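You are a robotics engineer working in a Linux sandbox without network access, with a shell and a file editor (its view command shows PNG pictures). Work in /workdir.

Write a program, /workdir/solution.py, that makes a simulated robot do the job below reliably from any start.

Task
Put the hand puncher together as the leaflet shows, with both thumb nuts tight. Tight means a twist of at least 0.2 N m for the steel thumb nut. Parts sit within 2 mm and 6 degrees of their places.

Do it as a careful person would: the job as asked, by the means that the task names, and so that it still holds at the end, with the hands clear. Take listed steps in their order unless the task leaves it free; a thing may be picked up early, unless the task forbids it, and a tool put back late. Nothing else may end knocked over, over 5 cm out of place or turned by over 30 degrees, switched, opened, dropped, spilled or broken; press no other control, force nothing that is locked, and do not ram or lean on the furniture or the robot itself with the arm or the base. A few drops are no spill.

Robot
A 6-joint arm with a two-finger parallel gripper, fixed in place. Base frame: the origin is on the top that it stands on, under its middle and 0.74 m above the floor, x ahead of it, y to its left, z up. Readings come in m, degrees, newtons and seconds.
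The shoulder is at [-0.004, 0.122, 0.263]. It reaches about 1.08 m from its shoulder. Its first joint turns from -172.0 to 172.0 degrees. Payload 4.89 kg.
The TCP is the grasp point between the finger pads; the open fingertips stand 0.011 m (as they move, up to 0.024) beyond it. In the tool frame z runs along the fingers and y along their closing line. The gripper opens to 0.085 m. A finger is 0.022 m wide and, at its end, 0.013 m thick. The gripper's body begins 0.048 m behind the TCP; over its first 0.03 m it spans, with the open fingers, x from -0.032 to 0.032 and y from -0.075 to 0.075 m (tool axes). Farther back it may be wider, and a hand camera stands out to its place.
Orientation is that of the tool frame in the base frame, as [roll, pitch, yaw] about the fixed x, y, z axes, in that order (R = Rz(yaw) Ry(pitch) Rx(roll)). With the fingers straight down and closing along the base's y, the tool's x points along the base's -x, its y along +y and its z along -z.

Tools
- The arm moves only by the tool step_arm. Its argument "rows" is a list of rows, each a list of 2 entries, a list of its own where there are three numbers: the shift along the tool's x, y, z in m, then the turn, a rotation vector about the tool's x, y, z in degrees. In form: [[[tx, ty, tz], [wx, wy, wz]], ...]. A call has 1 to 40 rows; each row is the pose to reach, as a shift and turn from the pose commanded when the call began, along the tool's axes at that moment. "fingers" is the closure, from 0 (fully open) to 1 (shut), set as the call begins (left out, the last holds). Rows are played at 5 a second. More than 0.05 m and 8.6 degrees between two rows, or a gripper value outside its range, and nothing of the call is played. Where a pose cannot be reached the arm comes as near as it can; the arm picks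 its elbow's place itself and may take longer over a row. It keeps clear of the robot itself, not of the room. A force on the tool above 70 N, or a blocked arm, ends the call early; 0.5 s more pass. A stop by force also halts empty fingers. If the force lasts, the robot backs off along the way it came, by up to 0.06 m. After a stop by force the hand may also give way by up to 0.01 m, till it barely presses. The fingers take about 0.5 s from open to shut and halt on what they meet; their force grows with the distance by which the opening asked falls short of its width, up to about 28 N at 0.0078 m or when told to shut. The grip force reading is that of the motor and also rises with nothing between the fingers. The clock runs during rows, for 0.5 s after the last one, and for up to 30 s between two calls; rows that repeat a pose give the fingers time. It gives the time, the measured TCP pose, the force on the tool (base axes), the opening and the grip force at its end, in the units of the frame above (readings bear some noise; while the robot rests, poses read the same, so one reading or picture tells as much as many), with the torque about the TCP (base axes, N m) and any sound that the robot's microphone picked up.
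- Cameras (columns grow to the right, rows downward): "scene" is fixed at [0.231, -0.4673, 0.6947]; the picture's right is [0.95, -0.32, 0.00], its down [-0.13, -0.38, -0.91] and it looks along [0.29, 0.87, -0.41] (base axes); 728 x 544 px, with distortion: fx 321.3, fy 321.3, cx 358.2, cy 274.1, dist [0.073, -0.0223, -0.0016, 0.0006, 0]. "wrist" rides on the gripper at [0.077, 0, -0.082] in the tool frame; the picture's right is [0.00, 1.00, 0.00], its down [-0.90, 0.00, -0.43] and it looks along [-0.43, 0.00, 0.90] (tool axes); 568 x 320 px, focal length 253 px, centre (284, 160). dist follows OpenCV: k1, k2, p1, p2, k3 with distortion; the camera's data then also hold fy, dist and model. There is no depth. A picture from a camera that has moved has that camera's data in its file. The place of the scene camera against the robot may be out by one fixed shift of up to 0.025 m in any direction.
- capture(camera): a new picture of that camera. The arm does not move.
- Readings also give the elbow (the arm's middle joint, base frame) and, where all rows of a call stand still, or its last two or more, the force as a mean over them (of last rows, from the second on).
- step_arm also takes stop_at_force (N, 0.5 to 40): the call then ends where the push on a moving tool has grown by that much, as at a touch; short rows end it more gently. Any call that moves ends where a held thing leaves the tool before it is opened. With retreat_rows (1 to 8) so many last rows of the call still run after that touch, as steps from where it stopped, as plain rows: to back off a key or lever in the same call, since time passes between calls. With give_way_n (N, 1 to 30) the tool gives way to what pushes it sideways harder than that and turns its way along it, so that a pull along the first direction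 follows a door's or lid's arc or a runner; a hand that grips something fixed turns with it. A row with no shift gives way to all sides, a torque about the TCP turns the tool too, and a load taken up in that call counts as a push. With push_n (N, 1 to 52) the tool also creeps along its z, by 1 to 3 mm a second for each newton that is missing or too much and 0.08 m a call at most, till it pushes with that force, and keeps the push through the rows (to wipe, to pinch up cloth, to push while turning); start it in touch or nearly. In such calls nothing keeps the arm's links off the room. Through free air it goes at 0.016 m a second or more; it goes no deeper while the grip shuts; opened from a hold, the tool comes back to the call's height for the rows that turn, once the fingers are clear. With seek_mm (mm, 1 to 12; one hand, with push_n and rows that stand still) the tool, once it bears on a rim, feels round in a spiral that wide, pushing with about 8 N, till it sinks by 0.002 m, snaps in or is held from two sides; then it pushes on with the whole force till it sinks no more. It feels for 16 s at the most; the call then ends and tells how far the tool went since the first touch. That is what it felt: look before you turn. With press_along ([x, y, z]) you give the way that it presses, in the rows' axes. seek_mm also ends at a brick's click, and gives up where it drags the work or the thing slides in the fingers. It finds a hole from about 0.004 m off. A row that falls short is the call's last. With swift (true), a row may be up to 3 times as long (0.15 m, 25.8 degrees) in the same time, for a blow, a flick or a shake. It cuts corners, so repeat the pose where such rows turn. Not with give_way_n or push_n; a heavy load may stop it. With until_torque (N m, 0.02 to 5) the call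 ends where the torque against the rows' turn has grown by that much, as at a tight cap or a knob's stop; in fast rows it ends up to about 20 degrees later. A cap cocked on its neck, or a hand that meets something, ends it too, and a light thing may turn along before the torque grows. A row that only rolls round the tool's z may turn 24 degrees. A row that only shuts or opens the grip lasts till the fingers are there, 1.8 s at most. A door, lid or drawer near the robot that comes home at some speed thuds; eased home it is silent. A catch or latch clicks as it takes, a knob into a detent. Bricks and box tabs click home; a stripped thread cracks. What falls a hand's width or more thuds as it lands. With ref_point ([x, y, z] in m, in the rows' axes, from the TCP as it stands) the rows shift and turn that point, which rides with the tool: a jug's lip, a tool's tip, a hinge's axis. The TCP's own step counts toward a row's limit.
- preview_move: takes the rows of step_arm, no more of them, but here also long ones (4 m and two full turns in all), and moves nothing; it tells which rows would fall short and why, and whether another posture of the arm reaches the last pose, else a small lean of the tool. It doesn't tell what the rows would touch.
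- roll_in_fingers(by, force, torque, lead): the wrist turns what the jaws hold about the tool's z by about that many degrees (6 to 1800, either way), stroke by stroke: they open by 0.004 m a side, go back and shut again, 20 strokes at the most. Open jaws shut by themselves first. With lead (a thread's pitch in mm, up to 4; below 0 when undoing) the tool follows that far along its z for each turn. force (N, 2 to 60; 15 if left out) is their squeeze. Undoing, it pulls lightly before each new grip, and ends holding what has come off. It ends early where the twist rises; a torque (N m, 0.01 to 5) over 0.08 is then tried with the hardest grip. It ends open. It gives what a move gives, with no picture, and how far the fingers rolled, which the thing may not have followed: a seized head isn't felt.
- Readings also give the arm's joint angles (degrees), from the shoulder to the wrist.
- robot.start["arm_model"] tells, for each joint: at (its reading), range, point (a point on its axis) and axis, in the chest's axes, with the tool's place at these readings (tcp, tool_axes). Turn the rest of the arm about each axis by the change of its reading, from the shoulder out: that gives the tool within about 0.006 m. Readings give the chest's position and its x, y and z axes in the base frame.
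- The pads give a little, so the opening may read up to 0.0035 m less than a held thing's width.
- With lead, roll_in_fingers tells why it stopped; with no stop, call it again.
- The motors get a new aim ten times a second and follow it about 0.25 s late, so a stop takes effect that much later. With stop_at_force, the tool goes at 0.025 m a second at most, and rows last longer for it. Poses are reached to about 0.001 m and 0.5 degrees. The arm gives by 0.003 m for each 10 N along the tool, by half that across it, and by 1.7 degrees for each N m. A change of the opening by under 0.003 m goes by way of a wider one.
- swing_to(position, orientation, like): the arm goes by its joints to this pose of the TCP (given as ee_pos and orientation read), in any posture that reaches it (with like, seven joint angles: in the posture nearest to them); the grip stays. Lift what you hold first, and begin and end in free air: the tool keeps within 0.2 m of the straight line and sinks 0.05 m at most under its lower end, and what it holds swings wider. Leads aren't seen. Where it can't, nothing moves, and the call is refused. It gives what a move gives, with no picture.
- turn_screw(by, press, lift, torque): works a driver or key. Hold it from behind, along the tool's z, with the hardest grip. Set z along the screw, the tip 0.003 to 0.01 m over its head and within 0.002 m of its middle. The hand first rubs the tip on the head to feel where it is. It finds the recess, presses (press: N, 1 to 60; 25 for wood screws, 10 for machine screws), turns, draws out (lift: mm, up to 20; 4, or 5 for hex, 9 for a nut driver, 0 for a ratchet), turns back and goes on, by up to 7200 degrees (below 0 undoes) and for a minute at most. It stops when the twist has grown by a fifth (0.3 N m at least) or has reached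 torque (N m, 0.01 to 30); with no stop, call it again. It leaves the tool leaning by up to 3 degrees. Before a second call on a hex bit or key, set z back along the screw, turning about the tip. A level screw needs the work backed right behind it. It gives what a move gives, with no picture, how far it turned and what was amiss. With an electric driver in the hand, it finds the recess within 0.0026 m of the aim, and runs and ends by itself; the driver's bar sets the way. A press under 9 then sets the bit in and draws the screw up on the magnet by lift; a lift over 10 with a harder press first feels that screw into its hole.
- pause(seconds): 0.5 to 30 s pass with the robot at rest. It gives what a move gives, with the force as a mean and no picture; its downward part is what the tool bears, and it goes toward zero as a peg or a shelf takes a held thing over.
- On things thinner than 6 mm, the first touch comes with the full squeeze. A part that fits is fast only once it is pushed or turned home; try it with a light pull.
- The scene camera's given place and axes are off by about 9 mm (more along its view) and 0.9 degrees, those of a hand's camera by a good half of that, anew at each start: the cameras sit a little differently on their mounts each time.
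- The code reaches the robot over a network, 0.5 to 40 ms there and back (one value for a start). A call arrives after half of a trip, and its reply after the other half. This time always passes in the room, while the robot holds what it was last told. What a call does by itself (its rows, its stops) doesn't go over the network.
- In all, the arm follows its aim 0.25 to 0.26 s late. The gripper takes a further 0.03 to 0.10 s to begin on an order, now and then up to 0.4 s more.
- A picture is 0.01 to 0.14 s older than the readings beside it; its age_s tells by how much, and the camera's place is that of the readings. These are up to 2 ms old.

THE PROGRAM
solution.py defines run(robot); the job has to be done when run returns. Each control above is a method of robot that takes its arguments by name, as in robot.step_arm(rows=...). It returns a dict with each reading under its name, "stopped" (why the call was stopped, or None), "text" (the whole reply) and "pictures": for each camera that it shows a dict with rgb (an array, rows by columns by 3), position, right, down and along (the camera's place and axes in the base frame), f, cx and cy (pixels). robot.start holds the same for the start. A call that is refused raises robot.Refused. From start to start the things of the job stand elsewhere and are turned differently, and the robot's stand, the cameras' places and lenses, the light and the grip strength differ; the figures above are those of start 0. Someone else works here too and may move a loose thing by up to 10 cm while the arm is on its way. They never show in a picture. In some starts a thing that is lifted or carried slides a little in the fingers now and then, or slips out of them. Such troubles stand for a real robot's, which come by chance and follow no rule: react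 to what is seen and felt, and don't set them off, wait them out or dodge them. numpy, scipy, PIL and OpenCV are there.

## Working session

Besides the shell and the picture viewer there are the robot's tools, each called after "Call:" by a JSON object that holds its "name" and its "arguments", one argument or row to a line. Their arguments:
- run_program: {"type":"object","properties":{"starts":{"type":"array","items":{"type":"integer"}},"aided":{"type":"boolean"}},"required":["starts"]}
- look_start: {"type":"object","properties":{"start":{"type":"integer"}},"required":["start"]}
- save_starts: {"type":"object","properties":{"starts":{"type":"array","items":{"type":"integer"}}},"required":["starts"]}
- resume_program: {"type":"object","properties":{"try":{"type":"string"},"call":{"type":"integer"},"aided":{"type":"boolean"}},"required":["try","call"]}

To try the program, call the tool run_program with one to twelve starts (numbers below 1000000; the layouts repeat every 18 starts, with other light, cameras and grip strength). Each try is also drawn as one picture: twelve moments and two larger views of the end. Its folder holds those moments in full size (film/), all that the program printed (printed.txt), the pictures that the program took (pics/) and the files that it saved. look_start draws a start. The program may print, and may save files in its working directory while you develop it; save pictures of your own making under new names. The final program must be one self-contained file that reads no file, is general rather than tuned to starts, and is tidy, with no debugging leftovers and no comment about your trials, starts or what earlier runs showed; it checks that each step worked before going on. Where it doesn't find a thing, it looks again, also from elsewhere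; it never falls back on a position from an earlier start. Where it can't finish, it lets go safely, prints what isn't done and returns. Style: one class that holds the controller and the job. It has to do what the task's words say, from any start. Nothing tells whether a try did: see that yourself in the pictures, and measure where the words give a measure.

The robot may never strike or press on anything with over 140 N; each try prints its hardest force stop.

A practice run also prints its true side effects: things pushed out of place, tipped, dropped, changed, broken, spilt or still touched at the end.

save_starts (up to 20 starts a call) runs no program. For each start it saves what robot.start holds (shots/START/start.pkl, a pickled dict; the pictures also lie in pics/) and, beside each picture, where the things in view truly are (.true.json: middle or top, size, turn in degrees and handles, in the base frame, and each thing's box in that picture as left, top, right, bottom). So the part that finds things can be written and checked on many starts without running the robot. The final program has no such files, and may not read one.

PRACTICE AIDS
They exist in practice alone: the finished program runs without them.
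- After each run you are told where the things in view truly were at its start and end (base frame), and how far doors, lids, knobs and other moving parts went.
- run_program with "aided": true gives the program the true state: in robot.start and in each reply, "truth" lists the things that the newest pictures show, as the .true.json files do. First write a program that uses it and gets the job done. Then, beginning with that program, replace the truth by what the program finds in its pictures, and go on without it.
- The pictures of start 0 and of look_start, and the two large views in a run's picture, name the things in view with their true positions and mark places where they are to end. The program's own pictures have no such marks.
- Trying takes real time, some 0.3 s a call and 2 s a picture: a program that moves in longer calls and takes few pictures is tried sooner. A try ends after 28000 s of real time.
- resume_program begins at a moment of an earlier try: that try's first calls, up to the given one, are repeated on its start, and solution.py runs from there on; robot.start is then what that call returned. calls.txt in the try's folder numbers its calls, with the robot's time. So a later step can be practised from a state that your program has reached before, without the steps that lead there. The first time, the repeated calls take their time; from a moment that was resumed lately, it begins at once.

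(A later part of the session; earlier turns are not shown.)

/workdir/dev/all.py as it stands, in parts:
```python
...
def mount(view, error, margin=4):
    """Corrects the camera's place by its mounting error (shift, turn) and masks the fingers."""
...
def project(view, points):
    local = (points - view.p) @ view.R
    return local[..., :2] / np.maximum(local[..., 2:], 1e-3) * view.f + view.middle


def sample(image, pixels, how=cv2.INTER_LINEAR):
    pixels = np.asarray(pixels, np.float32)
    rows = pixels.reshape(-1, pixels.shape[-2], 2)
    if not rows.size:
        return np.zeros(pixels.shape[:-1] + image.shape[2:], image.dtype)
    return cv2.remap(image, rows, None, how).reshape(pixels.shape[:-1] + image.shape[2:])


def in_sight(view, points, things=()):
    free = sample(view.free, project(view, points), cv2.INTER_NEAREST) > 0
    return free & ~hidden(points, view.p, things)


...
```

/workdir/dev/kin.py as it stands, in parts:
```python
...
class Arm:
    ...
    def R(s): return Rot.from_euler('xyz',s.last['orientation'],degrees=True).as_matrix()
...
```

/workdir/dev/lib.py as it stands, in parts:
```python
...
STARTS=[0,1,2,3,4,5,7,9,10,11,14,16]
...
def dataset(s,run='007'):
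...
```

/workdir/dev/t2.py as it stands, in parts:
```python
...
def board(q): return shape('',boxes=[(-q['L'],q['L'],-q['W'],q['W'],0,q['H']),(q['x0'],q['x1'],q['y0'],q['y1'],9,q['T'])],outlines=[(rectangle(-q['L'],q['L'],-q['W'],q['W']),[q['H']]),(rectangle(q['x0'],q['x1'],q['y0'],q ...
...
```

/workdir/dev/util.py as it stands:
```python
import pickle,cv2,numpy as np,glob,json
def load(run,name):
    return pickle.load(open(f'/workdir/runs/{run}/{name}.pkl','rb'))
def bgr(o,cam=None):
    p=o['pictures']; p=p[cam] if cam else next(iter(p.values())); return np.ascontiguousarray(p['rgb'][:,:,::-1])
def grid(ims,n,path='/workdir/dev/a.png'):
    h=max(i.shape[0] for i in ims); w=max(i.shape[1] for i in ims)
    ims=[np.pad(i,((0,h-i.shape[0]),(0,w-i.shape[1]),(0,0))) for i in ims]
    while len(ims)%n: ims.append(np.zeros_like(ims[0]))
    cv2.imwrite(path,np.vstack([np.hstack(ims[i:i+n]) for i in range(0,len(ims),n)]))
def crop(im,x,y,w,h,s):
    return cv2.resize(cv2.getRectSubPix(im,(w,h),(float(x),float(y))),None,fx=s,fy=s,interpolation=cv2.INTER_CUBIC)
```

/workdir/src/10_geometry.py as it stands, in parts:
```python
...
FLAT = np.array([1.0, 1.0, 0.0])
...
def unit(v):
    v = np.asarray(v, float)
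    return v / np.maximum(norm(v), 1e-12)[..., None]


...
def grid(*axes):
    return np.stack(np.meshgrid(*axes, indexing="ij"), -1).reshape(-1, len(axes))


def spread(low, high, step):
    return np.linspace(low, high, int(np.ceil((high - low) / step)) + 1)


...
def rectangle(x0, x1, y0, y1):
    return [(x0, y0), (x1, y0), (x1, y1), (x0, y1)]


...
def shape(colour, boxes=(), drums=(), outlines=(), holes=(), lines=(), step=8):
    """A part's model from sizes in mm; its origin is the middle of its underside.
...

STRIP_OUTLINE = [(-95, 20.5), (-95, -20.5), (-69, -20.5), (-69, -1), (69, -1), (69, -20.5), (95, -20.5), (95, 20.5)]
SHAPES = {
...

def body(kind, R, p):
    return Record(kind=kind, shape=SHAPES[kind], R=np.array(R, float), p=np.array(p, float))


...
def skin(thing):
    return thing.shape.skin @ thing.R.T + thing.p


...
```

View /workdir/dev/a.png

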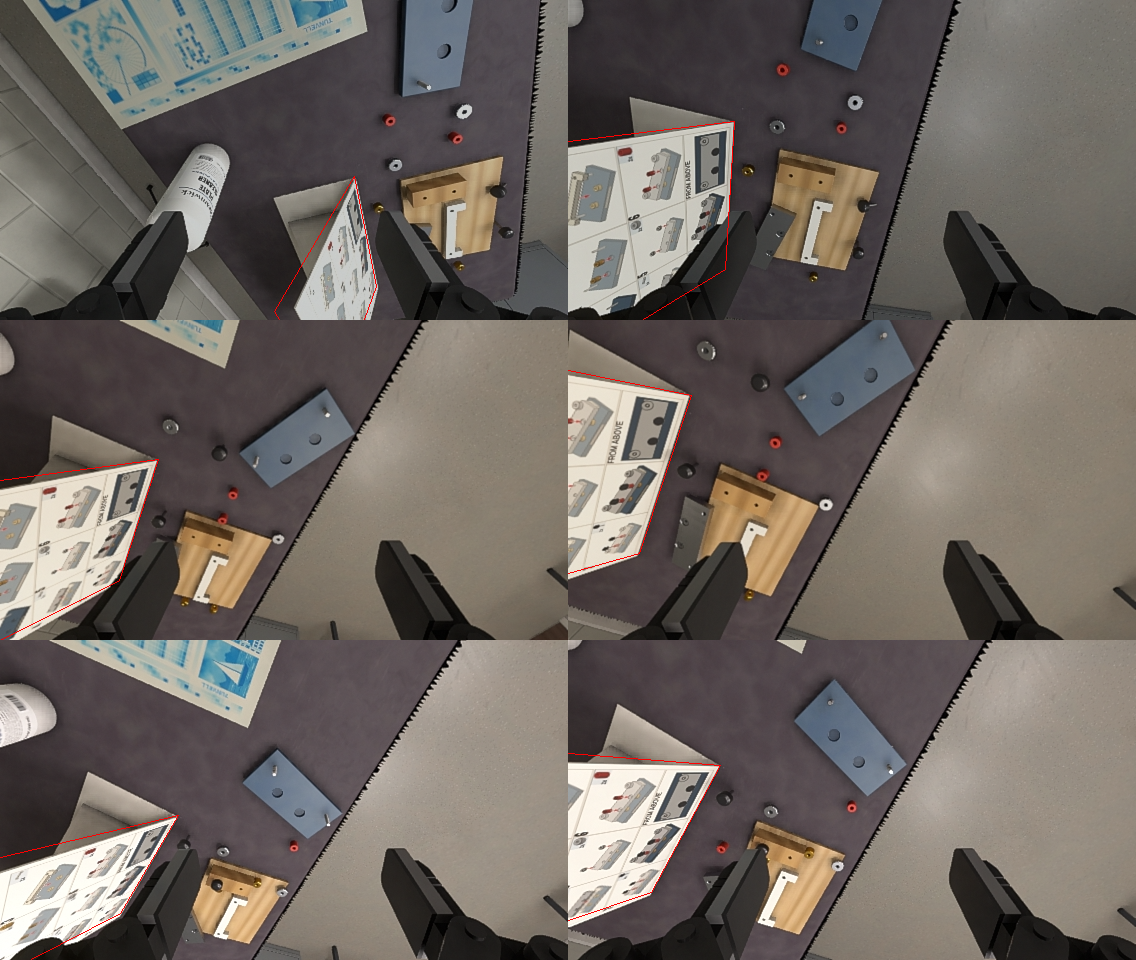

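```bash
cd /workdir; python3 - <<'EOF'
import re
p='src/10_geometry.py'; s=open(p).read()
a=s.index('STRIP_OUTLINE ='); b=s.index('def body(')
s=s[:a]+'''STRIP_OUTLINE = [(-95, 20.6), (-95, -20.6), (-73, -20.6), (-73, -1.5), (73, -1.5), (73, -20.6), (95, -20.6), (95, 20.6)]
LEAFLET_FACE = [(-210, -96, 1), (210, -96, 1), (210, 57, 265), (-210, 57, 265)]
SHAPES = {
    "base": shape("blue", boxes=[(-100, 100, -50, 50, 0, 17.2)], drums=[(x, 22, 3.8, 17.2, 53.5) for x in (-78, 78)],
                  outlines=[(rectangle(-99.9, 99.9, -49.9, 49.9), [17.2])],
                  holes=[(x, -15, 17.2, 11.4) for x in (-34, 34)]),
    "strip": shape("white", boxes=[(-95, 95, -1.5, 20.6, 0, 13), (-95, -73, -20.6, 20.6, 0, 13), (73, 95, -20.6, 20.6, 0, 13)],
                   outlines=[(STRIP_OUTLINE, [0, 13])], holes=[(x, 9.5, 13, 4.2) for x in (-78, 78)], step=6),
    "bar": shape("grey", boxes=[(-95, 95, -29.1, 29.1, 0, 14)], outlines=[(rectangle(-95, 95, -29.1, 29.1), [0, 14])],
                 holes=[(x, 18.4, 14, 4.2) for x in (-78, 78)] + [(x, -18.6, 14, 9.9) for x in (-34, 34)], step=7),
    "die": shape("brass", drums=[(0, 0, 10.85, 0.8, 16.2)], holes=[(0, 0, z, 3.9) for z in (0, 17)]),
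    "nut": shape("grey", drums=[(0, 0, 13.05, 0.3, 14.7)], holes=[(0, 0, z, 4.4) for z in (0, 15)]),
    "spring": shape("red", drums=[(0, 0, 9.25, 0.6, 19.4)], holes=[(0, 0, z, 3.6) for z in (0, 20)]),
    "pin": shape("black", drums=[(0, 0, 13.6, 31.5, 44), (0, 0, 8.8, 44, 48.6), (0, 0, 2.85, 0, 31.5)]),
    "board": shape("wood", boxes=[(-150, 150, -105, 105, 0, 9), (93, 137, -15, 95, 9, 41)],
                   outlines=[(rectangle(-150, 150, -105, 105), [8.8]), (rectangle(93, 137, -15, 95), [41])],
                   holes=[(115, y, 41, 3.7) for y in (10, 70)], step=10),
    "leaflet": shape("white", boxes=[(-210, 210, -96 + 19.1 * k, 97, 0, 33.1 * k + 1) for k in range(9)],
                     lines=zip(LEAFLET_FACE, LEAFLET_FACE[1:] + LEAFLET_FACE[:1]), step=20),
}


'''+s[b:]
open(p,'w').write(s)
EOF
cd dev; cat > t3.py <<'EOF'
from lib import *
E=pickle.load(open('cal.pkl','rb'))
S={}
for s in STARTS:
    V,B=dataset(s); B=[b for b in B if b.kind!='leaflet']; row={}
    for v in V.values():
        mount(v,E[s]); L=np.log(cv2.GaussianBlur(v.rgb.astype(np.float32),(0,0),1.0)+8)
        F=np.dstack([L[...,0]-L[...,2],(L[...,0]+L[...,2])/2-L[...,1],L[...,1]])
        base=[b for b in B if b.kind=='base'][0]; board=[b for b in B if b.kind=='board'][0]
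        P=grid(spread(-.16,.42,.01),spread(-.08,.15,.01),[0.])@board.R.T+board.p*FLAT; P=P[in_sight(v,P,B)]
        if len(P)<50: continue
        c=sample(F,project(v,P)[None])[0]; cm=np.median(c,0); row.setdefault('cloth0',[]).append(cm[None]); row.setdefault('cloth',[]).append(c-cm)
        for b in B:
            if b.tilt: continue
            P=skin(b); P=P[in_sight(v,P+unit(v.p-P)*.001,B)]
            if len(P)<30: continue
            m=np.zeros(v.free.shape,np.uint8); u=project(v,P)
            if b.shape.round:
                if b.kind=='pin': u=u[P[:,2]>b.p[2]+.031]
                if len(u)<10: continue
                cv2.fillConvexPoly(m,cv2.convexHull(np.int32(u)),1); m=cv2.erode(m,np.ones((4,4)))*v.free; c=F[m>0]
                if len(c)>200: c=c[np.random.choice(len(c),200)]
            else:
                q=(P-b.p)@b.R; k=(q[:,2]>.008)&(abs(q[:,0])<b.shape.size[0]/2-.005)&(abs(q[:,1])<b.shape.size[1]/2-.005)
                if b.kind=='strip': k&=(q[:,1]>.003)
                if k.sum()<5: continue
                c=sample(F,u[k][None])[0]
            row.setdefault(b.kind,[]).append(c-cm)
    S[s]={k:np.vstack(x) for k,x in row.items()}
for k in ['cloth0','cloth','base','board','strip','bar','nut','pin','die','spring']:
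    print(k)
    for ch,nm in enumerate(['warm','magenta','light']):
        print('  ',nm[:4],' '.join('%4d/%4d/%4d'%tuple(100*np.percentile(S[s][k][:,ch],[10,50,90])) for s in [0,1,2,3,4,7,9,10,16] if k in S[s]))
EOF
python3 t3.py
```

```text
cloth0
   warm    1/   2/   3    2/   3/   6    1/   1/   2    4/   4/   5    6/   7/   8    7/   8/   9   12/  12/  13    3/   3/   4    7/   7/   9
   mage    6/   7/   7    7/   8/   8    7/   7/   8    5/   5/   6    6/   7/   7    6/   7/   7    7/   7/   8    8/   8/   9    7/   8/   8
   ligh  414/ 427/ 436  413/ 426/ 435  415/ 426/ 433  417/ 426/ 433  427/ 445/ 456  422/ 430/ 440  418/ 427/ 431  418/ 434/ 441  423/ 433/ 444
cloth
   warm   -1/   0/   2   -1/   0/   3   -1/   0/   2   -1/   0/   2   -1/   0/   2   -1/   0/   2   -1/   0/   1   -1/   0/   1   -1/   0/   2
   mage   -1/   0/   1   -2/   0/   1   -2/   0/   1   -1/   0/   1   -2/   0/   1   -1/   0/   1   -1/   0/   1   -1/   0/   1   -1/   0/   1
   ligh  -22/   0/  12  -25/   0/  16  -21/   0/  12  -27/   0/  11  -22/   0/  15  -23/   0/  13  -21/   0/  11  -20/   0/  13  -16/   0/  10
base
   warm  -41/ -30/  -4  -42/ -31/  -3  -42/ -32/  -5  -41/ -32/  -5  -40/ -29/  -6  -41/ -28/  -6  -41/ -29/  -7  -41/ -32/  -4  -41/ -28/  -6
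   mage   -9/  -8/  -6   -9/  -8/  -7   -9/  -8/  -7   -9/  -8/  -7   -9/  -8/  -6   -9/  -8/  -6   -9/  -8/  -7   -9/  -7/  -6   -9/  -7/  -7
   ligh   14/  37/  53   29/  49/  72   24/  44/  63   10/  36/  54   21/  43/  63   19/  43/  62   17/  41/  63    9/  33/  59   18/  41/  60
board
   warm   35/  45/  63   36/  45/  62   37/  46/  65   37/  46/  65   31/  43/  60   35/  44/  63   38/  47/  65   36/  46/  63   35/  45/  62
   mage  -16/ -14/ -11  -16/ -14/ -12  -16/ -14/ -12  -17/ -14/ -12  -16/ -14/ -12  -16/ -13/ -11  -17/ -14/ -12  -16/ -13/ -11  -16/ -14/ -11
   ligh   15/  74/  93   50/  88/ 107   26/  82/  98   21/  75/  91   44/  79/  99   32/  83/ 102   16/  77/  92   29/  77/ 103   24/  79/  97
strip
   warm   -1/   0/   3   -2/   0/   4   -7/  -4/   1    0/   1/   4   -2/   0/   0    0/   1/   2   -7/  -2/   0
   mage   -9/  -8/  -8   -9/  -8/  -7   -9/  -8/  -6   -9/  -8/  -7   -9/  -9/  -9   -9/  -8/  -8  -10/  -9/  -8
   ligh   91/ 115/ 136   89/ 117/ 138   91/ 116/ 126   99/ 118/ 126   97/ 115/ 123  101/ 118/ 140  101/ 119/ 129
bar
   warm   -5/  -2/   0   -5/  -1/   0   -4/  -2/   0   -4/  -1/   0   -7/  -3/   0   -5/  -2/   0
   mage   -9/  -8/  -7   -9/  -8/  -6   -9/  -8/  -7   -9/  -8/  -7   -9/  -7/  -6   -9/  -8/  -6
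   ligh   14/  22/  47   19/  31/  57   11/  18/  42   24/  35/  47   16/  30/  92   12/  25/  44
nut
   warm   -6/  -3/   0   -6/  -2/  15   -6/  -4/   0   -5/  -3/   0   -4/  -1/   0   -5/  -2/   1   -7/  -4/   0   -5/  -3/  -1   -9/  -4/  12
   mage   -8/  -7/  -2   -9/  -7/  -2   -8/  -7/  -4   -9/  -7/  -3   -9/  -7/  -2   -8/  -7/  -2   -8/  -7/  -2   -8/  -7/  -2   -9/  -7/  -4
   ligh  -52/  36/  99  -25/  40/ 122  -31/  43/ 119  -41/  29/  75  -37/  25/  63  -46/  26/  61  -48/  44/ 119  -59/  32/  65  -29/  38/ 119
pin
   warm   -5/   2/  34   -4/  -1/   1   -4/  -1/  23   -4/  -1/  24   -4/  -1/  27   -4/  -1/   2   -4/  -1/   2   -3/  -1/  16   -4/   0/  32
   mage   -9/  -6/  -4   -7/  -6/  -3   -8/  -6/  -3   -8/  -6/  -4   -9/  -6/  -4   -7/  -5/  -2   -7/  -6/  -3   -7/  -5/  -3   -8/  -6/  -4
   ligh  -69/ -41/  31  -57/ -43/   4  -63/ -38/  21  -81/ -48/  20  -63/ -31/  38  -90/ -49/  11  -75/ -42/  17  -59/ -31/  31  -82/ -44/  12
die
   warm   68/ 111/ 135   54/ 111/ 160   51/ 111/ 137   57/ 110/ 178   30/ 102/ 137   58/ 103/ 133   51/ 111/ 166   20/ 100/ 176   31/ 119/ 175
   mage  -46/ -38/ -24  -52/ -39/ -21  -49/ -37/ -21  -56/ -37/ -25  -48/ -35/ -13  -43/ -34/ -21  -53/ -37/ -21  -54/ -36/ -16  -54/ -41/ -18
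   ligh  -74/  -3/  50   -8/  25/  93  -72/   9/  82  -40/  15/  99  -69/  17/  93  -74/  -6/  53  -26/  -1/  48    2/  48/ 131  -25/  15/ 109
spring
   warm   88/ 118/ 142   99/ 121/ 139   95/ 121/ 143   76/ 111/ 135   83/ 118/ 136   96/ 123/ 146   93/ 120/ 143   90/ 119/ 138   84/ 116/ 143
   mage   29/  36/  42   33/  37/  41   20/  34/  41   25/  34/  43   15/  30/  36   19/  33/  42   30/  36/  42   11/  27/  36   28/  35/  42
   ligh -124/ -42/   4  -69/ -23/   7  -90/ -26/  16 -139/ -50/  24  -75/ -19/  25  -92/ -38/  19 -119/ -42/   1  -65/ -20/  26 -119/ -33/  11
```

```bash
cd /workdir && ls -la . src dev runs && cat src/10_geometry.py
```

```text
.:
total 44
drwxr-xr-x  8 agent agent 4096 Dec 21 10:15 .
drwxr-xr-x 22 root  root  4096 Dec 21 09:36 ..
drwxr-xr-x  2 agent agent 4096 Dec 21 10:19 dev
drwxr-xr-x  2 agent agent 4096 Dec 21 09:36 pics
drwxr-xr-x 20 agent agent 4096 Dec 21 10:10 runs
drwxr-xr-x 20 agent agent 4096 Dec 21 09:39 shots
-rw-r--r--  1 agent agent 4378 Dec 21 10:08 solution.py
drwxr-xr-x  2 agent agent 4096 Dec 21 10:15 src
drwxr-xr-x  3 agent agent 4096 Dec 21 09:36 start0

dev:
total 17372
drwxr-xr-x 2 agent agent    4096 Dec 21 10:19 .
drwxr-xr-x 8 agent agent    4096 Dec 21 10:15 ..
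-rw-r--r-- 1 agent agent 1546420 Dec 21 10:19 a.png
-rw-r--r-- 1 agent agent   16232 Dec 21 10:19 all.py
-rw-r--r-- 1 agent agent 1777911 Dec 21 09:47 b.png
-rw-r--r-- 1 agent agent    1700 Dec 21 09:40 base.py
-rw-r--r-- 1 agent agent  918070 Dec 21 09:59 c.png
-rw-r--r-- 1 agent agent    1082 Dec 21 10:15 cal.pkl
-rw-r--r-- 1 agent agent     192 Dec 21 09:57 cal17.npy
-rw-r--r-- 1 agent agent    2654 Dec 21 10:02 kin.py
-rw-r--r-- 1 agent agent 1178749 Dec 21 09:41 leaf0.png
-rw-r--r-- 1 agent agent 2267638 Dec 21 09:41 leaf1.png
-rw-r--r-- 1 agent agent    2197 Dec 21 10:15 lib.py
-rw-r--r-- 1 agent agent    4263 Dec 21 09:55 meas.py
-rw-r--r-- 1 agent agent 3354326 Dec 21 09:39 sc0.png
-rw-r--r-- 1 agent agent 3310335 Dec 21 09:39 sc1.png
-rw-r--r-- 1 agent agent 3348708 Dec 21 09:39 sc2.png
-rw-r--r-- 1 agent agent    1254 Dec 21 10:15 t1.py
-rw-r--r-- 1 agent agent    3911 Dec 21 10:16 t2.py
-rw-r--r-- 1 agent agent    1907 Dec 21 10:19 t3.py
-rw-r--r-- 1 agent agent     731 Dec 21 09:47 util.py

runs:
total 80
drwxr-xr-x 20 agent agent 4096 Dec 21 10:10 .
drwxr-xr-x  8 agent agent 4096 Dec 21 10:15 ..
drwxr-xr-x  4 agent agent 4096 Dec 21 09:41 002_start17
drwxr-xr-x  4 agent agent 4096 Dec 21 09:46 003_start17
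drwxr-xr-x  4 agent agent 4096 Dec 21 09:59 004_start14
drwxr-xr-x  4 agent agent 4096 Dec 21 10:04 005_start17
drwxr-xr-x  4 agent agent 4096 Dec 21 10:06 006_start13
drwxr-xr-x  4 agent agent 4096 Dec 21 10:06 006_start8
drwxr-xr-x  4 agent agent 4096 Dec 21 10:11 007_start0
drwxr-xr-x  4 agent agent 4096 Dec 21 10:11 007_start1
drwxr-xr-x  4 agent agent 4096 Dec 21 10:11 007_start10
drwxr-xr-x  4 agent agent 4096 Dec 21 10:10 007_start11
drwxr-xr-x  4 agent agent 4096 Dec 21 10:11 007_start14
drwxr-xr-x  4 agent agent 4096 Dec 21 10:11 007_start16
drwxr-xr-x  4 agent agent 4096 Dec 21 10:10 007_start2
drwxr-xr-x  4 agent agent 4096 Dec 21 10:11 007_start3
drwxr-xr-x  4 agent agent 4096 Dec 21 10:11 007_start4
drwxr-xr-x  4 agent agent 4096 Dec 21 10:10 007_start5
drwxr-xr-x  4 agent agent 4096 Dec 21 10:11 007_start7
drwxr-xr-x  4 agent agent 4096 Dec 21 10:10 007_start9

src:
total 28
drwxr-xr-x 2 agent agent 4096 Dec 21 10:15 .
drwxr-xr-x 8 agent agent 4096 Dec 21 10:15 ..
-rw-r--r-- 1 agent agent 7952 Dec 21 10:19 10_geometry.py
-rw-r--r-- 1 agent agent 2530 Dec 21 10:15 20_arm.py
-rw-r--r-- 1 agent agent 5750 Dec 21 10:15 30_vision.py
"""Assembles the hand puncher: dies, stop strip, guide bar, thumb nuts, springs, pins.

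Everything is found with the wrist camera by fitting edge models of the parts to its
pictures. Grasps and paths are checked against a height map of what has been found.
Lengths are in metres and angles in degrees, unless a name or comment says otherwise.
"""
from types import SimpleNamespace as Record

import cv2
import numpy as np
from scipy import ndimage
from scipy.spatial.transform import Rotation

MM = 0.001
UP = np.array([0.0, 0.0, 1.0])
FLAT = np.array([1.0, 1.0, 0.0])


# ---------------------------------------------------------------- geometry

def norm(v):
    return np.linalg.norm(v, axis=-1)


def unit(v):
    v = np.asarray(v, float)
    return v / np.maximum(norm(v), 1e-12)[..., None]


def turn(axis, degrees):
    return Rotation.from_rotvec(unit(axis) * degrees, degrees=True).as_matrix()


def turn_vector(R):
    return Rotation.from_matrix(R).as_rotvec(degrees=True)


def angle(a, b):
    return np.degrees(np.arctan2(norm(np.cross(a, b)), np.dot(a, b)))


def heading(v):
    return np.degrees(np.arctan2(v[1], v[0]))


def along(degrees):
    return np.array([np.cos(np.radians(degrees)), np.sin(np.radians(degrees)), 0.0])


def tip_over(a, b):
    """The shortest rotation that takes direction a to direction b."""
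    axis = np.cross(a, b)
    return turn(axis if norm(axis) > 1e-9 else np.cross(a, [0.6, 0.8, 0.1]), angle(a, b))


def grid(*axes):
    return np.stack(np.meshgrid(*axes, indexing="ij"), -1).reshape(-1, len(axes))


def spread(low, high, step):
    return np.linspace(low, high, int(np.ceil((high - low) / step)) + 1)


def circle(x, y, z, radius, count):
    t = (np.arange(count) + 0.5) * 2 * np.pi / count
    out = np.column_stack([np.cos(t), np.sin(t), 0 * t])
    return np.array([x, y, z]) + radius * out, np.cross(UP, out)


def segment(a, b, step):
    a, b = np.array(a, float), np.array(b, float)
    count = max(2, int(round(norm(b - a) / step)))
    t = (np.arange(count)[:, None] + 0.5) / count
    return a + (b - a) * t, np.tile(unit(b - a), (count, 1))


def rectangle(x0, x1, y0, y1):
    return [(x0, y0), (x1, y0), (x1, y1), (x0, y1)]


def box_corners(box):
    return grid(box[0:2], box[2:4], box[4:6])


def box_skin(box, step):
    points = grid(*(spread(box[k], box[k + 1], step) for k in (0, 2, 4)))
    return points[(np.isclose(points, box[0::2]) | np.isclose(points, box[1::2])).any(1)]


def drum_skin(drum, step):
    x, y, radius, z0, z1 = drum
    rings = [(z, radius) for z in spread(z0, z1, step)]
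    rings += [(z, r) for z in (z0, z1) for r in spread(0, radius, step)[1:-1]]
    return np.vstack([circle(x, y, z, r, int(6.3 * r / step) + 4)[0] for z, r in rings])


def shape(colour, boxes=(), drums=(), outlines=(), holes=(), lines=(), step=8):
    """A part's model from sizes in mm; its origin is the middle of its underside.

    boxes: (x0, x1, y0, y1, z0, z1); drums: (x, y, radius, z0, z1); holes: (x, y, z, radius);
    outlines: (corners, heights).
    """
    edges = [segment(a, b, step) for a, b in lines]
    for corners, heights in outlines:
        for a, b in zip(corners, corners[1:] + corners[:1]):
            edges += [segment((*a, z), (*b, z), step) for z in heights]
    edges += [circle(x, y, z, r, 12 if r < 6 else 20) for x, y, z, r in holes]
    edges += [circle(x, y, z, r, 8 if r < 5 else 24) for x, y, r, *ends in drums for z in ends]
    boxes, drums = np.reshape(boxes, (-1, 6)) * MM, np.reshape(drums, (-1, 5)) * MM
    skin = np.vstack([box_skin(b, step * MM / 2) for b in boxes] + [drum_skin(d, 2 * MM) for d in drums])
    return Record(colour=colour, boxes=boxes, drums=drums, skin=skin,
                  points=np.vstack([e[0] for e in edges]) * MM, tangents=np.vstack([e[1] for e in edges]),
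                  middle=(skin.min(0) + skin.max(0)) / 2, size=np.ptp(skin, axis=0), round=not len(boxes))


STRIP_OUTLINE = [(-95, 20.6), (-95, -20.6), (-73, -20.6), (-73, -1.5), (73, -1.5), (73, -20.6), (95, -20.6), (95, 20.6)]
LEAFLET_FACE = [(-210, -96, 1), (210, -96, 1), (210, 57, 265), (-210, 57, 265)]
SHAPES = {
    "base": shape("blue", boxes=[(-100, 100, -50, 50, 0, 17.2)], drums=[(x, 22, 3.8, 17.2, 53.5) for x in (-78, 78)],
                  outlines=[(rectangle(-99.9, 99.9, -49.9, 49.9), [17.2])],
                  holes=[(x, -15, 17.2, 11.4) for x in (-34, 34)]),
    "strip": shape("white", boxes=[(-95, 95, -1.5, 20.6, 0, 13), (-95, -73, -20.6, 20.6, 0, 13), (73, 95, -20.6, 20.6, 0, 13)],
                   outlines=[(STRIP_OUTLINE, [0, 13])], holes=[(x, 9.5, 13, 4.2) for x in (-78, 78)], step=6),
    "bar": shape("grey", boxes=[(-95, 95, -29.1, 29.1, 0, 14)], outlines=[(rectangle(-95, 95, -29.1, 29.1), [0, 14])],
                 holes=[(x, 18.4, 14, 4.2) for x in (-78, 78)] + [(x, -18.6, 14, 9.9) for x in (-34, 34)], step=7),
    "die": shape("brass", drums=[(0, 0, 10.85, 0.8, 16.2)], holes=[(0, 0, z, 3.9) for z in (0, 17)]),
    "nut": shape("grey", drums=[(0, 0, 13.05, 0.3, 14.7)], holes=[(0, 0, z, 4.4) for z in (0, 15)]),
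    "spring": shape("red", drums=[(0, 0, 9.25, 0.6, 19.4)], holes=[(0, 0, z, 3.6) for z in (0, 20)]),
    "pin": shape("black", drums=[(0, 0, 13.6, 31.5, 44), (0, 0, 8.8, 44, 48.6), (0, 0, 2.85, 0, 31.5)]),
    "board": shape("wood", boxes=[(-150, 150, -105, 105, 0, 9), (93, 137, -15, 95, 9, 41)],
                   outlines=[(rectangle(-150, 150, -105, 105), [8.8]), (rectangle(93, 137, -15, 95), [41])],
                   holes=[(115, y, 41, 3.7) for y in (10, 70)], step=10),
    "leaflet": shape("white", boxes=[(-210, 210, -96 + 19.1 * k, 97, 0, 33.1 * k + 1) for k in range(9)],
                     lines=zip(LEAFLET_FACE, LEAFLET_FACE[1:] + LEAFLET_FACE[:1]), step=20),
}


def body(kind, R, p):
    return Record(kind=kind, shape=SHAPES[kind], R=np.array(R, float), p=np.array(p, float))


def centred(kind, R, centre):
    return body(kind, R, centre - R @ SHAPES[kind].middle)


def centre(thing):
    return thing.p + thing.R @ thing.shape.middle


def skin(thing):
    return thing.shape.skin @ thing.R.T + thing.p


def edges(thing, eye):
    """Points and tangents of the edges of a thing, with its round sides as seen from the eye."""
    points, tangents = [thing.shape.points], [thing.shape.tangents]
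    local = (eye - thing.p) @ thing.R
    for x, y, radius, z0, z1 in thing.shape.drums:
        to_eye = (local - [x, y, 0]) * FLAT
        if norm(to_eye) > 1.5 * radius and z1 - z0 > 8 * MM:
            ahead = radius / norm(to_eye)
            for side in (-1, 1):
                foot = [x, y, 0] + radius * (ahead * unit(to_eye) + side * np.sqrt(1 - ahead ** 2) * np.cross(UP, unit(to_eye)))
                line = segment(foot + z0 * UP, foot + z1 * UP, 3 * MM)
                points.append(line[0])
                tangents.append(line[1])
    return np.vstack(points) @ thing.R.T + thing.p, np.vstack(tangents) @ thing.R.T


def hidden(points, eye, things, shrink=0.25 * MM):
    """Which points have one of the things between them and the eye."""
    out = np.zeros(len(points), bool)
    for thing in things:
        start = (points - thing.p) @ thing.R
        ray = (eye - thing.p) @ thing.R - start + 1e-12
        for box in thing.shape.boxes:
            t0, t1 = (box[0::2] + shrink - start) / ray, (box[1::2] - shrink - start) / ray
            out |= np.maximum(np.minimum(t0, t1).max(1), 0) < np.minimum(np.maximum(t0, t1).min(1), 1)
        for x, y, radius, z0, z1 in thing.shape.drums:
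            offset = start[:, :2] - [x, y]
            t0, t1 = (z0 + shrink - start[:, 2]) / ray[:, 2], (z1 - shrink - start[:, 2]) / ray[:, 2]
            low, high = np.maximum(np.minimum(t0, t1), 0), np.minimum(np.maximum(t0, t1), 1)
            nearest = np.clip(-(offset * ray[:, :2]).sum(1) / (ray[:, :2] ** 2).sum(1), low, high)
            out |= (low < high) & (norm(offset + nearest[:, None] * ray[:, :2]) < radius - shrink)
    return out
```

```bash
cd /workdir && cat src/20_arm.py src/30_vision.py
```

```text
# ---------------------------------------------------------------- arm and hand

SHOULDER = np.array([0.06, 0.0, 0.263])
UPPER_ARM, FOREARM, SIDE_STEP, WRIST_STEP, HAND_LENGTH = 0.425, 0.392, 0.134, 0.1, 0.242
ROLL_LIMIT = 168
FULL_OPENING = 0.0855
CAMERA_PLACE = np.array([0.077, 0.0, -0.082])
CAMERA_AXIS = np.array([-0.429, 0.0, 0.903])


def tool_axes(facing, lean=0.0):
    """Fingers down, the camera looking toward `facing`; a positive lean swings the fingers that way."""
    return turn(UP, facing) @ turn([0, 1, 0], 180 - lean)


def wrist_frame(p, z):
    wrist = p - HAND_LENGTH * z
    reach = (wrist - SHOULDER) * FLAT
    ahead = along(heading(reach) - np.degrees(np.arcsin(min(SIDE_STEP / norm(reach), 1))))
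    left = np.cross(UP, ahead)
    return wrist, ahead, left, unit(np.cross(z, left))


def posture(p, R):
    """Where the arm's joints lie for a tool pose, its roll, and the reach it has to spare."""
    wrist, ahead, left, link = wrist_frame(p, R[:, 2])
    knuckle = wrist - WRIST_STEP * link - SIDE_STEP * left
    span = norm(knuckle - SHOULDER)
    way = (knuckle - SHOULDER) / span
    part = min((UPPER_ARM ** 2 - FOREARM ** 2 + span ** 2) / (2 * span), UPPER_ARM)
    elbow = SHOULDER + part * way + np.sqrt(UPPER_ARM ** 2 - part ** 2) * np.cross(way, left)
    roll = np.degrees(np.arctan2(np.cross(-link, R[:, 0]) @ R[:, 2], -link @ R[:, 0]))
    return Record(wrist=wrist, knuckle=knuckle, elbow=elbow, left=left, link=link, roll=roll,
                  spare=UPPER_ARM + FOREARM - span)


def rolled(p, z, roll):
    """The tool's axes at p, given its z and the angle of the last joint."""
    x = turn(z, roll) @ -wrist_frame(p, z)[3]
    return np.column_stack([x, np.cross(z, x), z])


def finger_depth(opening):
    """How far the fingertips stand beyond the TCP."""
    return 0.0243 - 0.055 * (1 - np.sqrt(1 - ((opening / 2 - 0.005) / 0.05715) ** 2))


def finger_boxes(opening):
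    """The pad, the middle link and the knuckle of each finger as boxes in the tool frame."""
    y, z = opening / 2, finger_depth(opening)
    one = np.array([(-0.011, 0.011, y, y + 0.009, z - 0.040, z),
                    (-0.011, 0.011, y, y + 0.014, z - 0.040, z - 0.012),
                    (-0.015, 0.015, y + 0.005, y + 0.031, z - 0.062, z - 0.036),
                    (-0.020, 0.020, y + 0.001, y + 0.020, z - 0.062, z - 0.038),
                    (-0.020, 0.020, 0.0, max(y + 0.033, 0.066), -0.105, z - 0.060)])
    return np.vstack([one, one[:, [0, 1, 3, 2, 4, 5]] * [1, 1, -1, -1, 1, 1]])


# ---------------------------------------------------------------- pictures

def prepare(shot, opening, tool_p, tool_R):
    """A wrist picture with its colour logarithms, edge tensor and the pixels that the fingers leave free."""
    logs = np.log(cv2.GaussianBlur(shot["rgb"].astype(np.float32), (0, 0), 0.6) + 20)
    gx, gy = (cv2.Scharr(logs, -1, *order, scale=1 / 32) for order in ((1, 0), (0, 1)))
    axes = Rotation.from_matrix(np.column_stack([shot["right"], shot["down"], shot["along"]])).as_matrix()
    return Record(rgb=shot["rgb"], tensor=np.dstack([(gx * gx).sum(2), (gx * gy).sum(2), (gy * gy).sum(2)]),
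                  given_p=np.array(shot["position"], float), given_R=axes, f=shot["f"],
                  middle=np.array([shot["cx"], shot["cy"]]) - 0.5, opening=opening, tool_p=tool_p, tool_R=tool_R)


def mount(view, error, margin=4):
    """Corrects the camera's place by its mounting error (shift, turn) and masks the fingers."""
    view.p = view.given_p + view.given_R @ error[:3]
    view.R = view.given_R @ Rotation.from_rotvec(error[3:]).as_matrix()
    if margin:
        taken = np.zeros(view.rgb.shape[:2], np.uint8)
        for box in finger_boxes(view.opening):
            box[4] = max(box[4], -0.075)
            corners = project(view, box_corners(box) @ view.tool_R.T + view.tool_p)
            cv2.fillConvexPoly(taken, cv2.convexHull(np.int32(np.round(corners))), 1)
        view.free = 1 - cv2.dilate(taken, np.ones((2 * margin + 1,) * 2, np.uint8))
        view.free[:2] = view.free[-2:] = view.free[:, :2] = view.free[:, -2:] = 0


def project(view, points):
    local = (points - view.p) @ view.R
    return local[..., :2] / np.maximum(local[..., 2:], 1e-3) * view.f + view.middle


def sample(image, pixels, how=cv2.INTER_LINEAR):
    pixels = np.asarray(pixels, np.float32)
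    rows = pixels.reshape(-1, pixels.shape[-2], 2)
    if not rows.size:
        return np.zeros(pixels.shape[:-1] + image.shape[2:], image.dtype)
    return cv2.remap(image, rows, None, how).reshape(pixels.shape[:-1] + image.shape[2:])


def in_sight(view, points, things=()):
    free = sample(view.free, project(view, points), cv2.INTER_NEAREST) > 0
    return free & ~hidden(points, view.p, things)


def seen_edges(view, thing, others):
    """The visible edge points of a thing with their pixels and the edges' normals in the picture."""
    points, tangents = edges(thing, view.p)
    keep = in_sight(view, points, [thing]) & ~hidden(points, view.p, others, -0.5 * MM)
    points, tangents = points[keep], tangents[keep]
    pixels = project(view, points)
    way = unit(project(view, points + 1e-4 * tangents) - pixels)
    return points, pixels, np.column_stack([-way[:, 1], way[:, 0]])


def contrast(view, pixels, normals, how=cv2.INTER_LINEAR):
    """The colour gradient along the normals, less the one across them."""
    J = sample(view.tensor, pixels, how)
    nx, ny = normals[..., 0], normals[..., 1]
    through = J[..., 0] * nx * nx + 2 * J[..., 1] * nx * ny + J[..., 2] * ny * ny
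    return np.sqrt(np.maximum(3 * through - 2 * (J[..., 0] + J[..., 2]), 0))


def strength(contrasts):
    return contrasts ** 2 / (contrasts ** 2 + 0.04 ** 2)


def match_edges(view, thing, others, reach):
    """For each visible edge point: the picture's edge nearby, as an offset in pixels with a weight,
    and the pixels by which the point moves across the edge for each metre in space."""
    points, pixels, normals = seen_edges(view, thing, others)
    steps = spread(-2 * reach - 1, 2 * reach + 1, 0.5)
    profile = contrast(view, pixels[:, None] + normals[:, None] * steps[:, None], normals[:, None], cv2.INTER_CUBIC)
    before, here, after = profile[:, :-2], profile[:, 1:-1], profile[:, 2:]
    worth = (here > before) * (here >= after) * np.sqrt(here) * strength(here) * np.exp(-0.5 * (steps[1:-1] / reach) ** 2)
    best = np.arange(len(points)), worth.argmax(1)
    before, here, after = before[best], here[best], after[best]
    shift = np.clip(0.5 * (after - before) / np.maximum(2 * here - before - after, 1e-9), -0.5, 0.5)
    offsets = steps[1:-1][best[1]] + shift * (steps[1] - steps[0])
    local = (points - view.p) @ view.R
    rates = np.column_stack([normals, -(normals * local[:, :2]).sum(1) / local[:, 2]]) * view.f / local[:, 2:]
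    weights = (worth[best] > 0) * strength(here) / (1 + (2 * offsets / reach) ** 2)
    return points, offsets, weights, rates @ view.R.T


def moved(thing, shift, spin):
    return centred(thing.kind, Rotation.from_rotvec(spin).as_matrix() @ thing.R, centre(thing) + shift)


def stiffness(shift, spin, axes=np.eye(3)):
    """Weights that tie a fit to its first guess, from the doubts (mm, degrees) along the given axes."""
    out = np.zeros((6, 6))
    out[:3, :3] = axes @ np.diag((np.ones(3) * shift * MM) ** -2.0) @ axes.T
    out[3:, 3:] = axes @ np.diag(np.radians(np.ones(3) * spin) ** -2.0) @ axes.T
    return out


RESTING = stiffness([20, 20, 0.03], [0.03, 0.03, 20])
LOOSE = stiffness(6, 10)


def fit(thing, views, others, ties, reaches=(4, 3, 2, 1.5, 1.2, 1, 1), guess=None):
    """Moves a model until its edges lie on those in the pictures."""
    guess = guess or thing
    for reach in reaches:
        normal = ties.copy()
        pull = ties @ np.r_[centre(guess) - centre(thing), np.radians(turn_vector(guess.R @ thing.R.T))]
        for view in views:
            points, offsets, weights, rates = match_edges(view, thing, others, reach)
            jacobian = np.hstack([rates, np.cross(points - centre(thing), rates)])
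            normal += jacobian.T * weights @ jacobian
            pull += jacobian.T * weights @ offsets
        step = np.linalg.solve(normal, pull)
        thing = moved(thing, step[:3], step[3:])
    return thing
```

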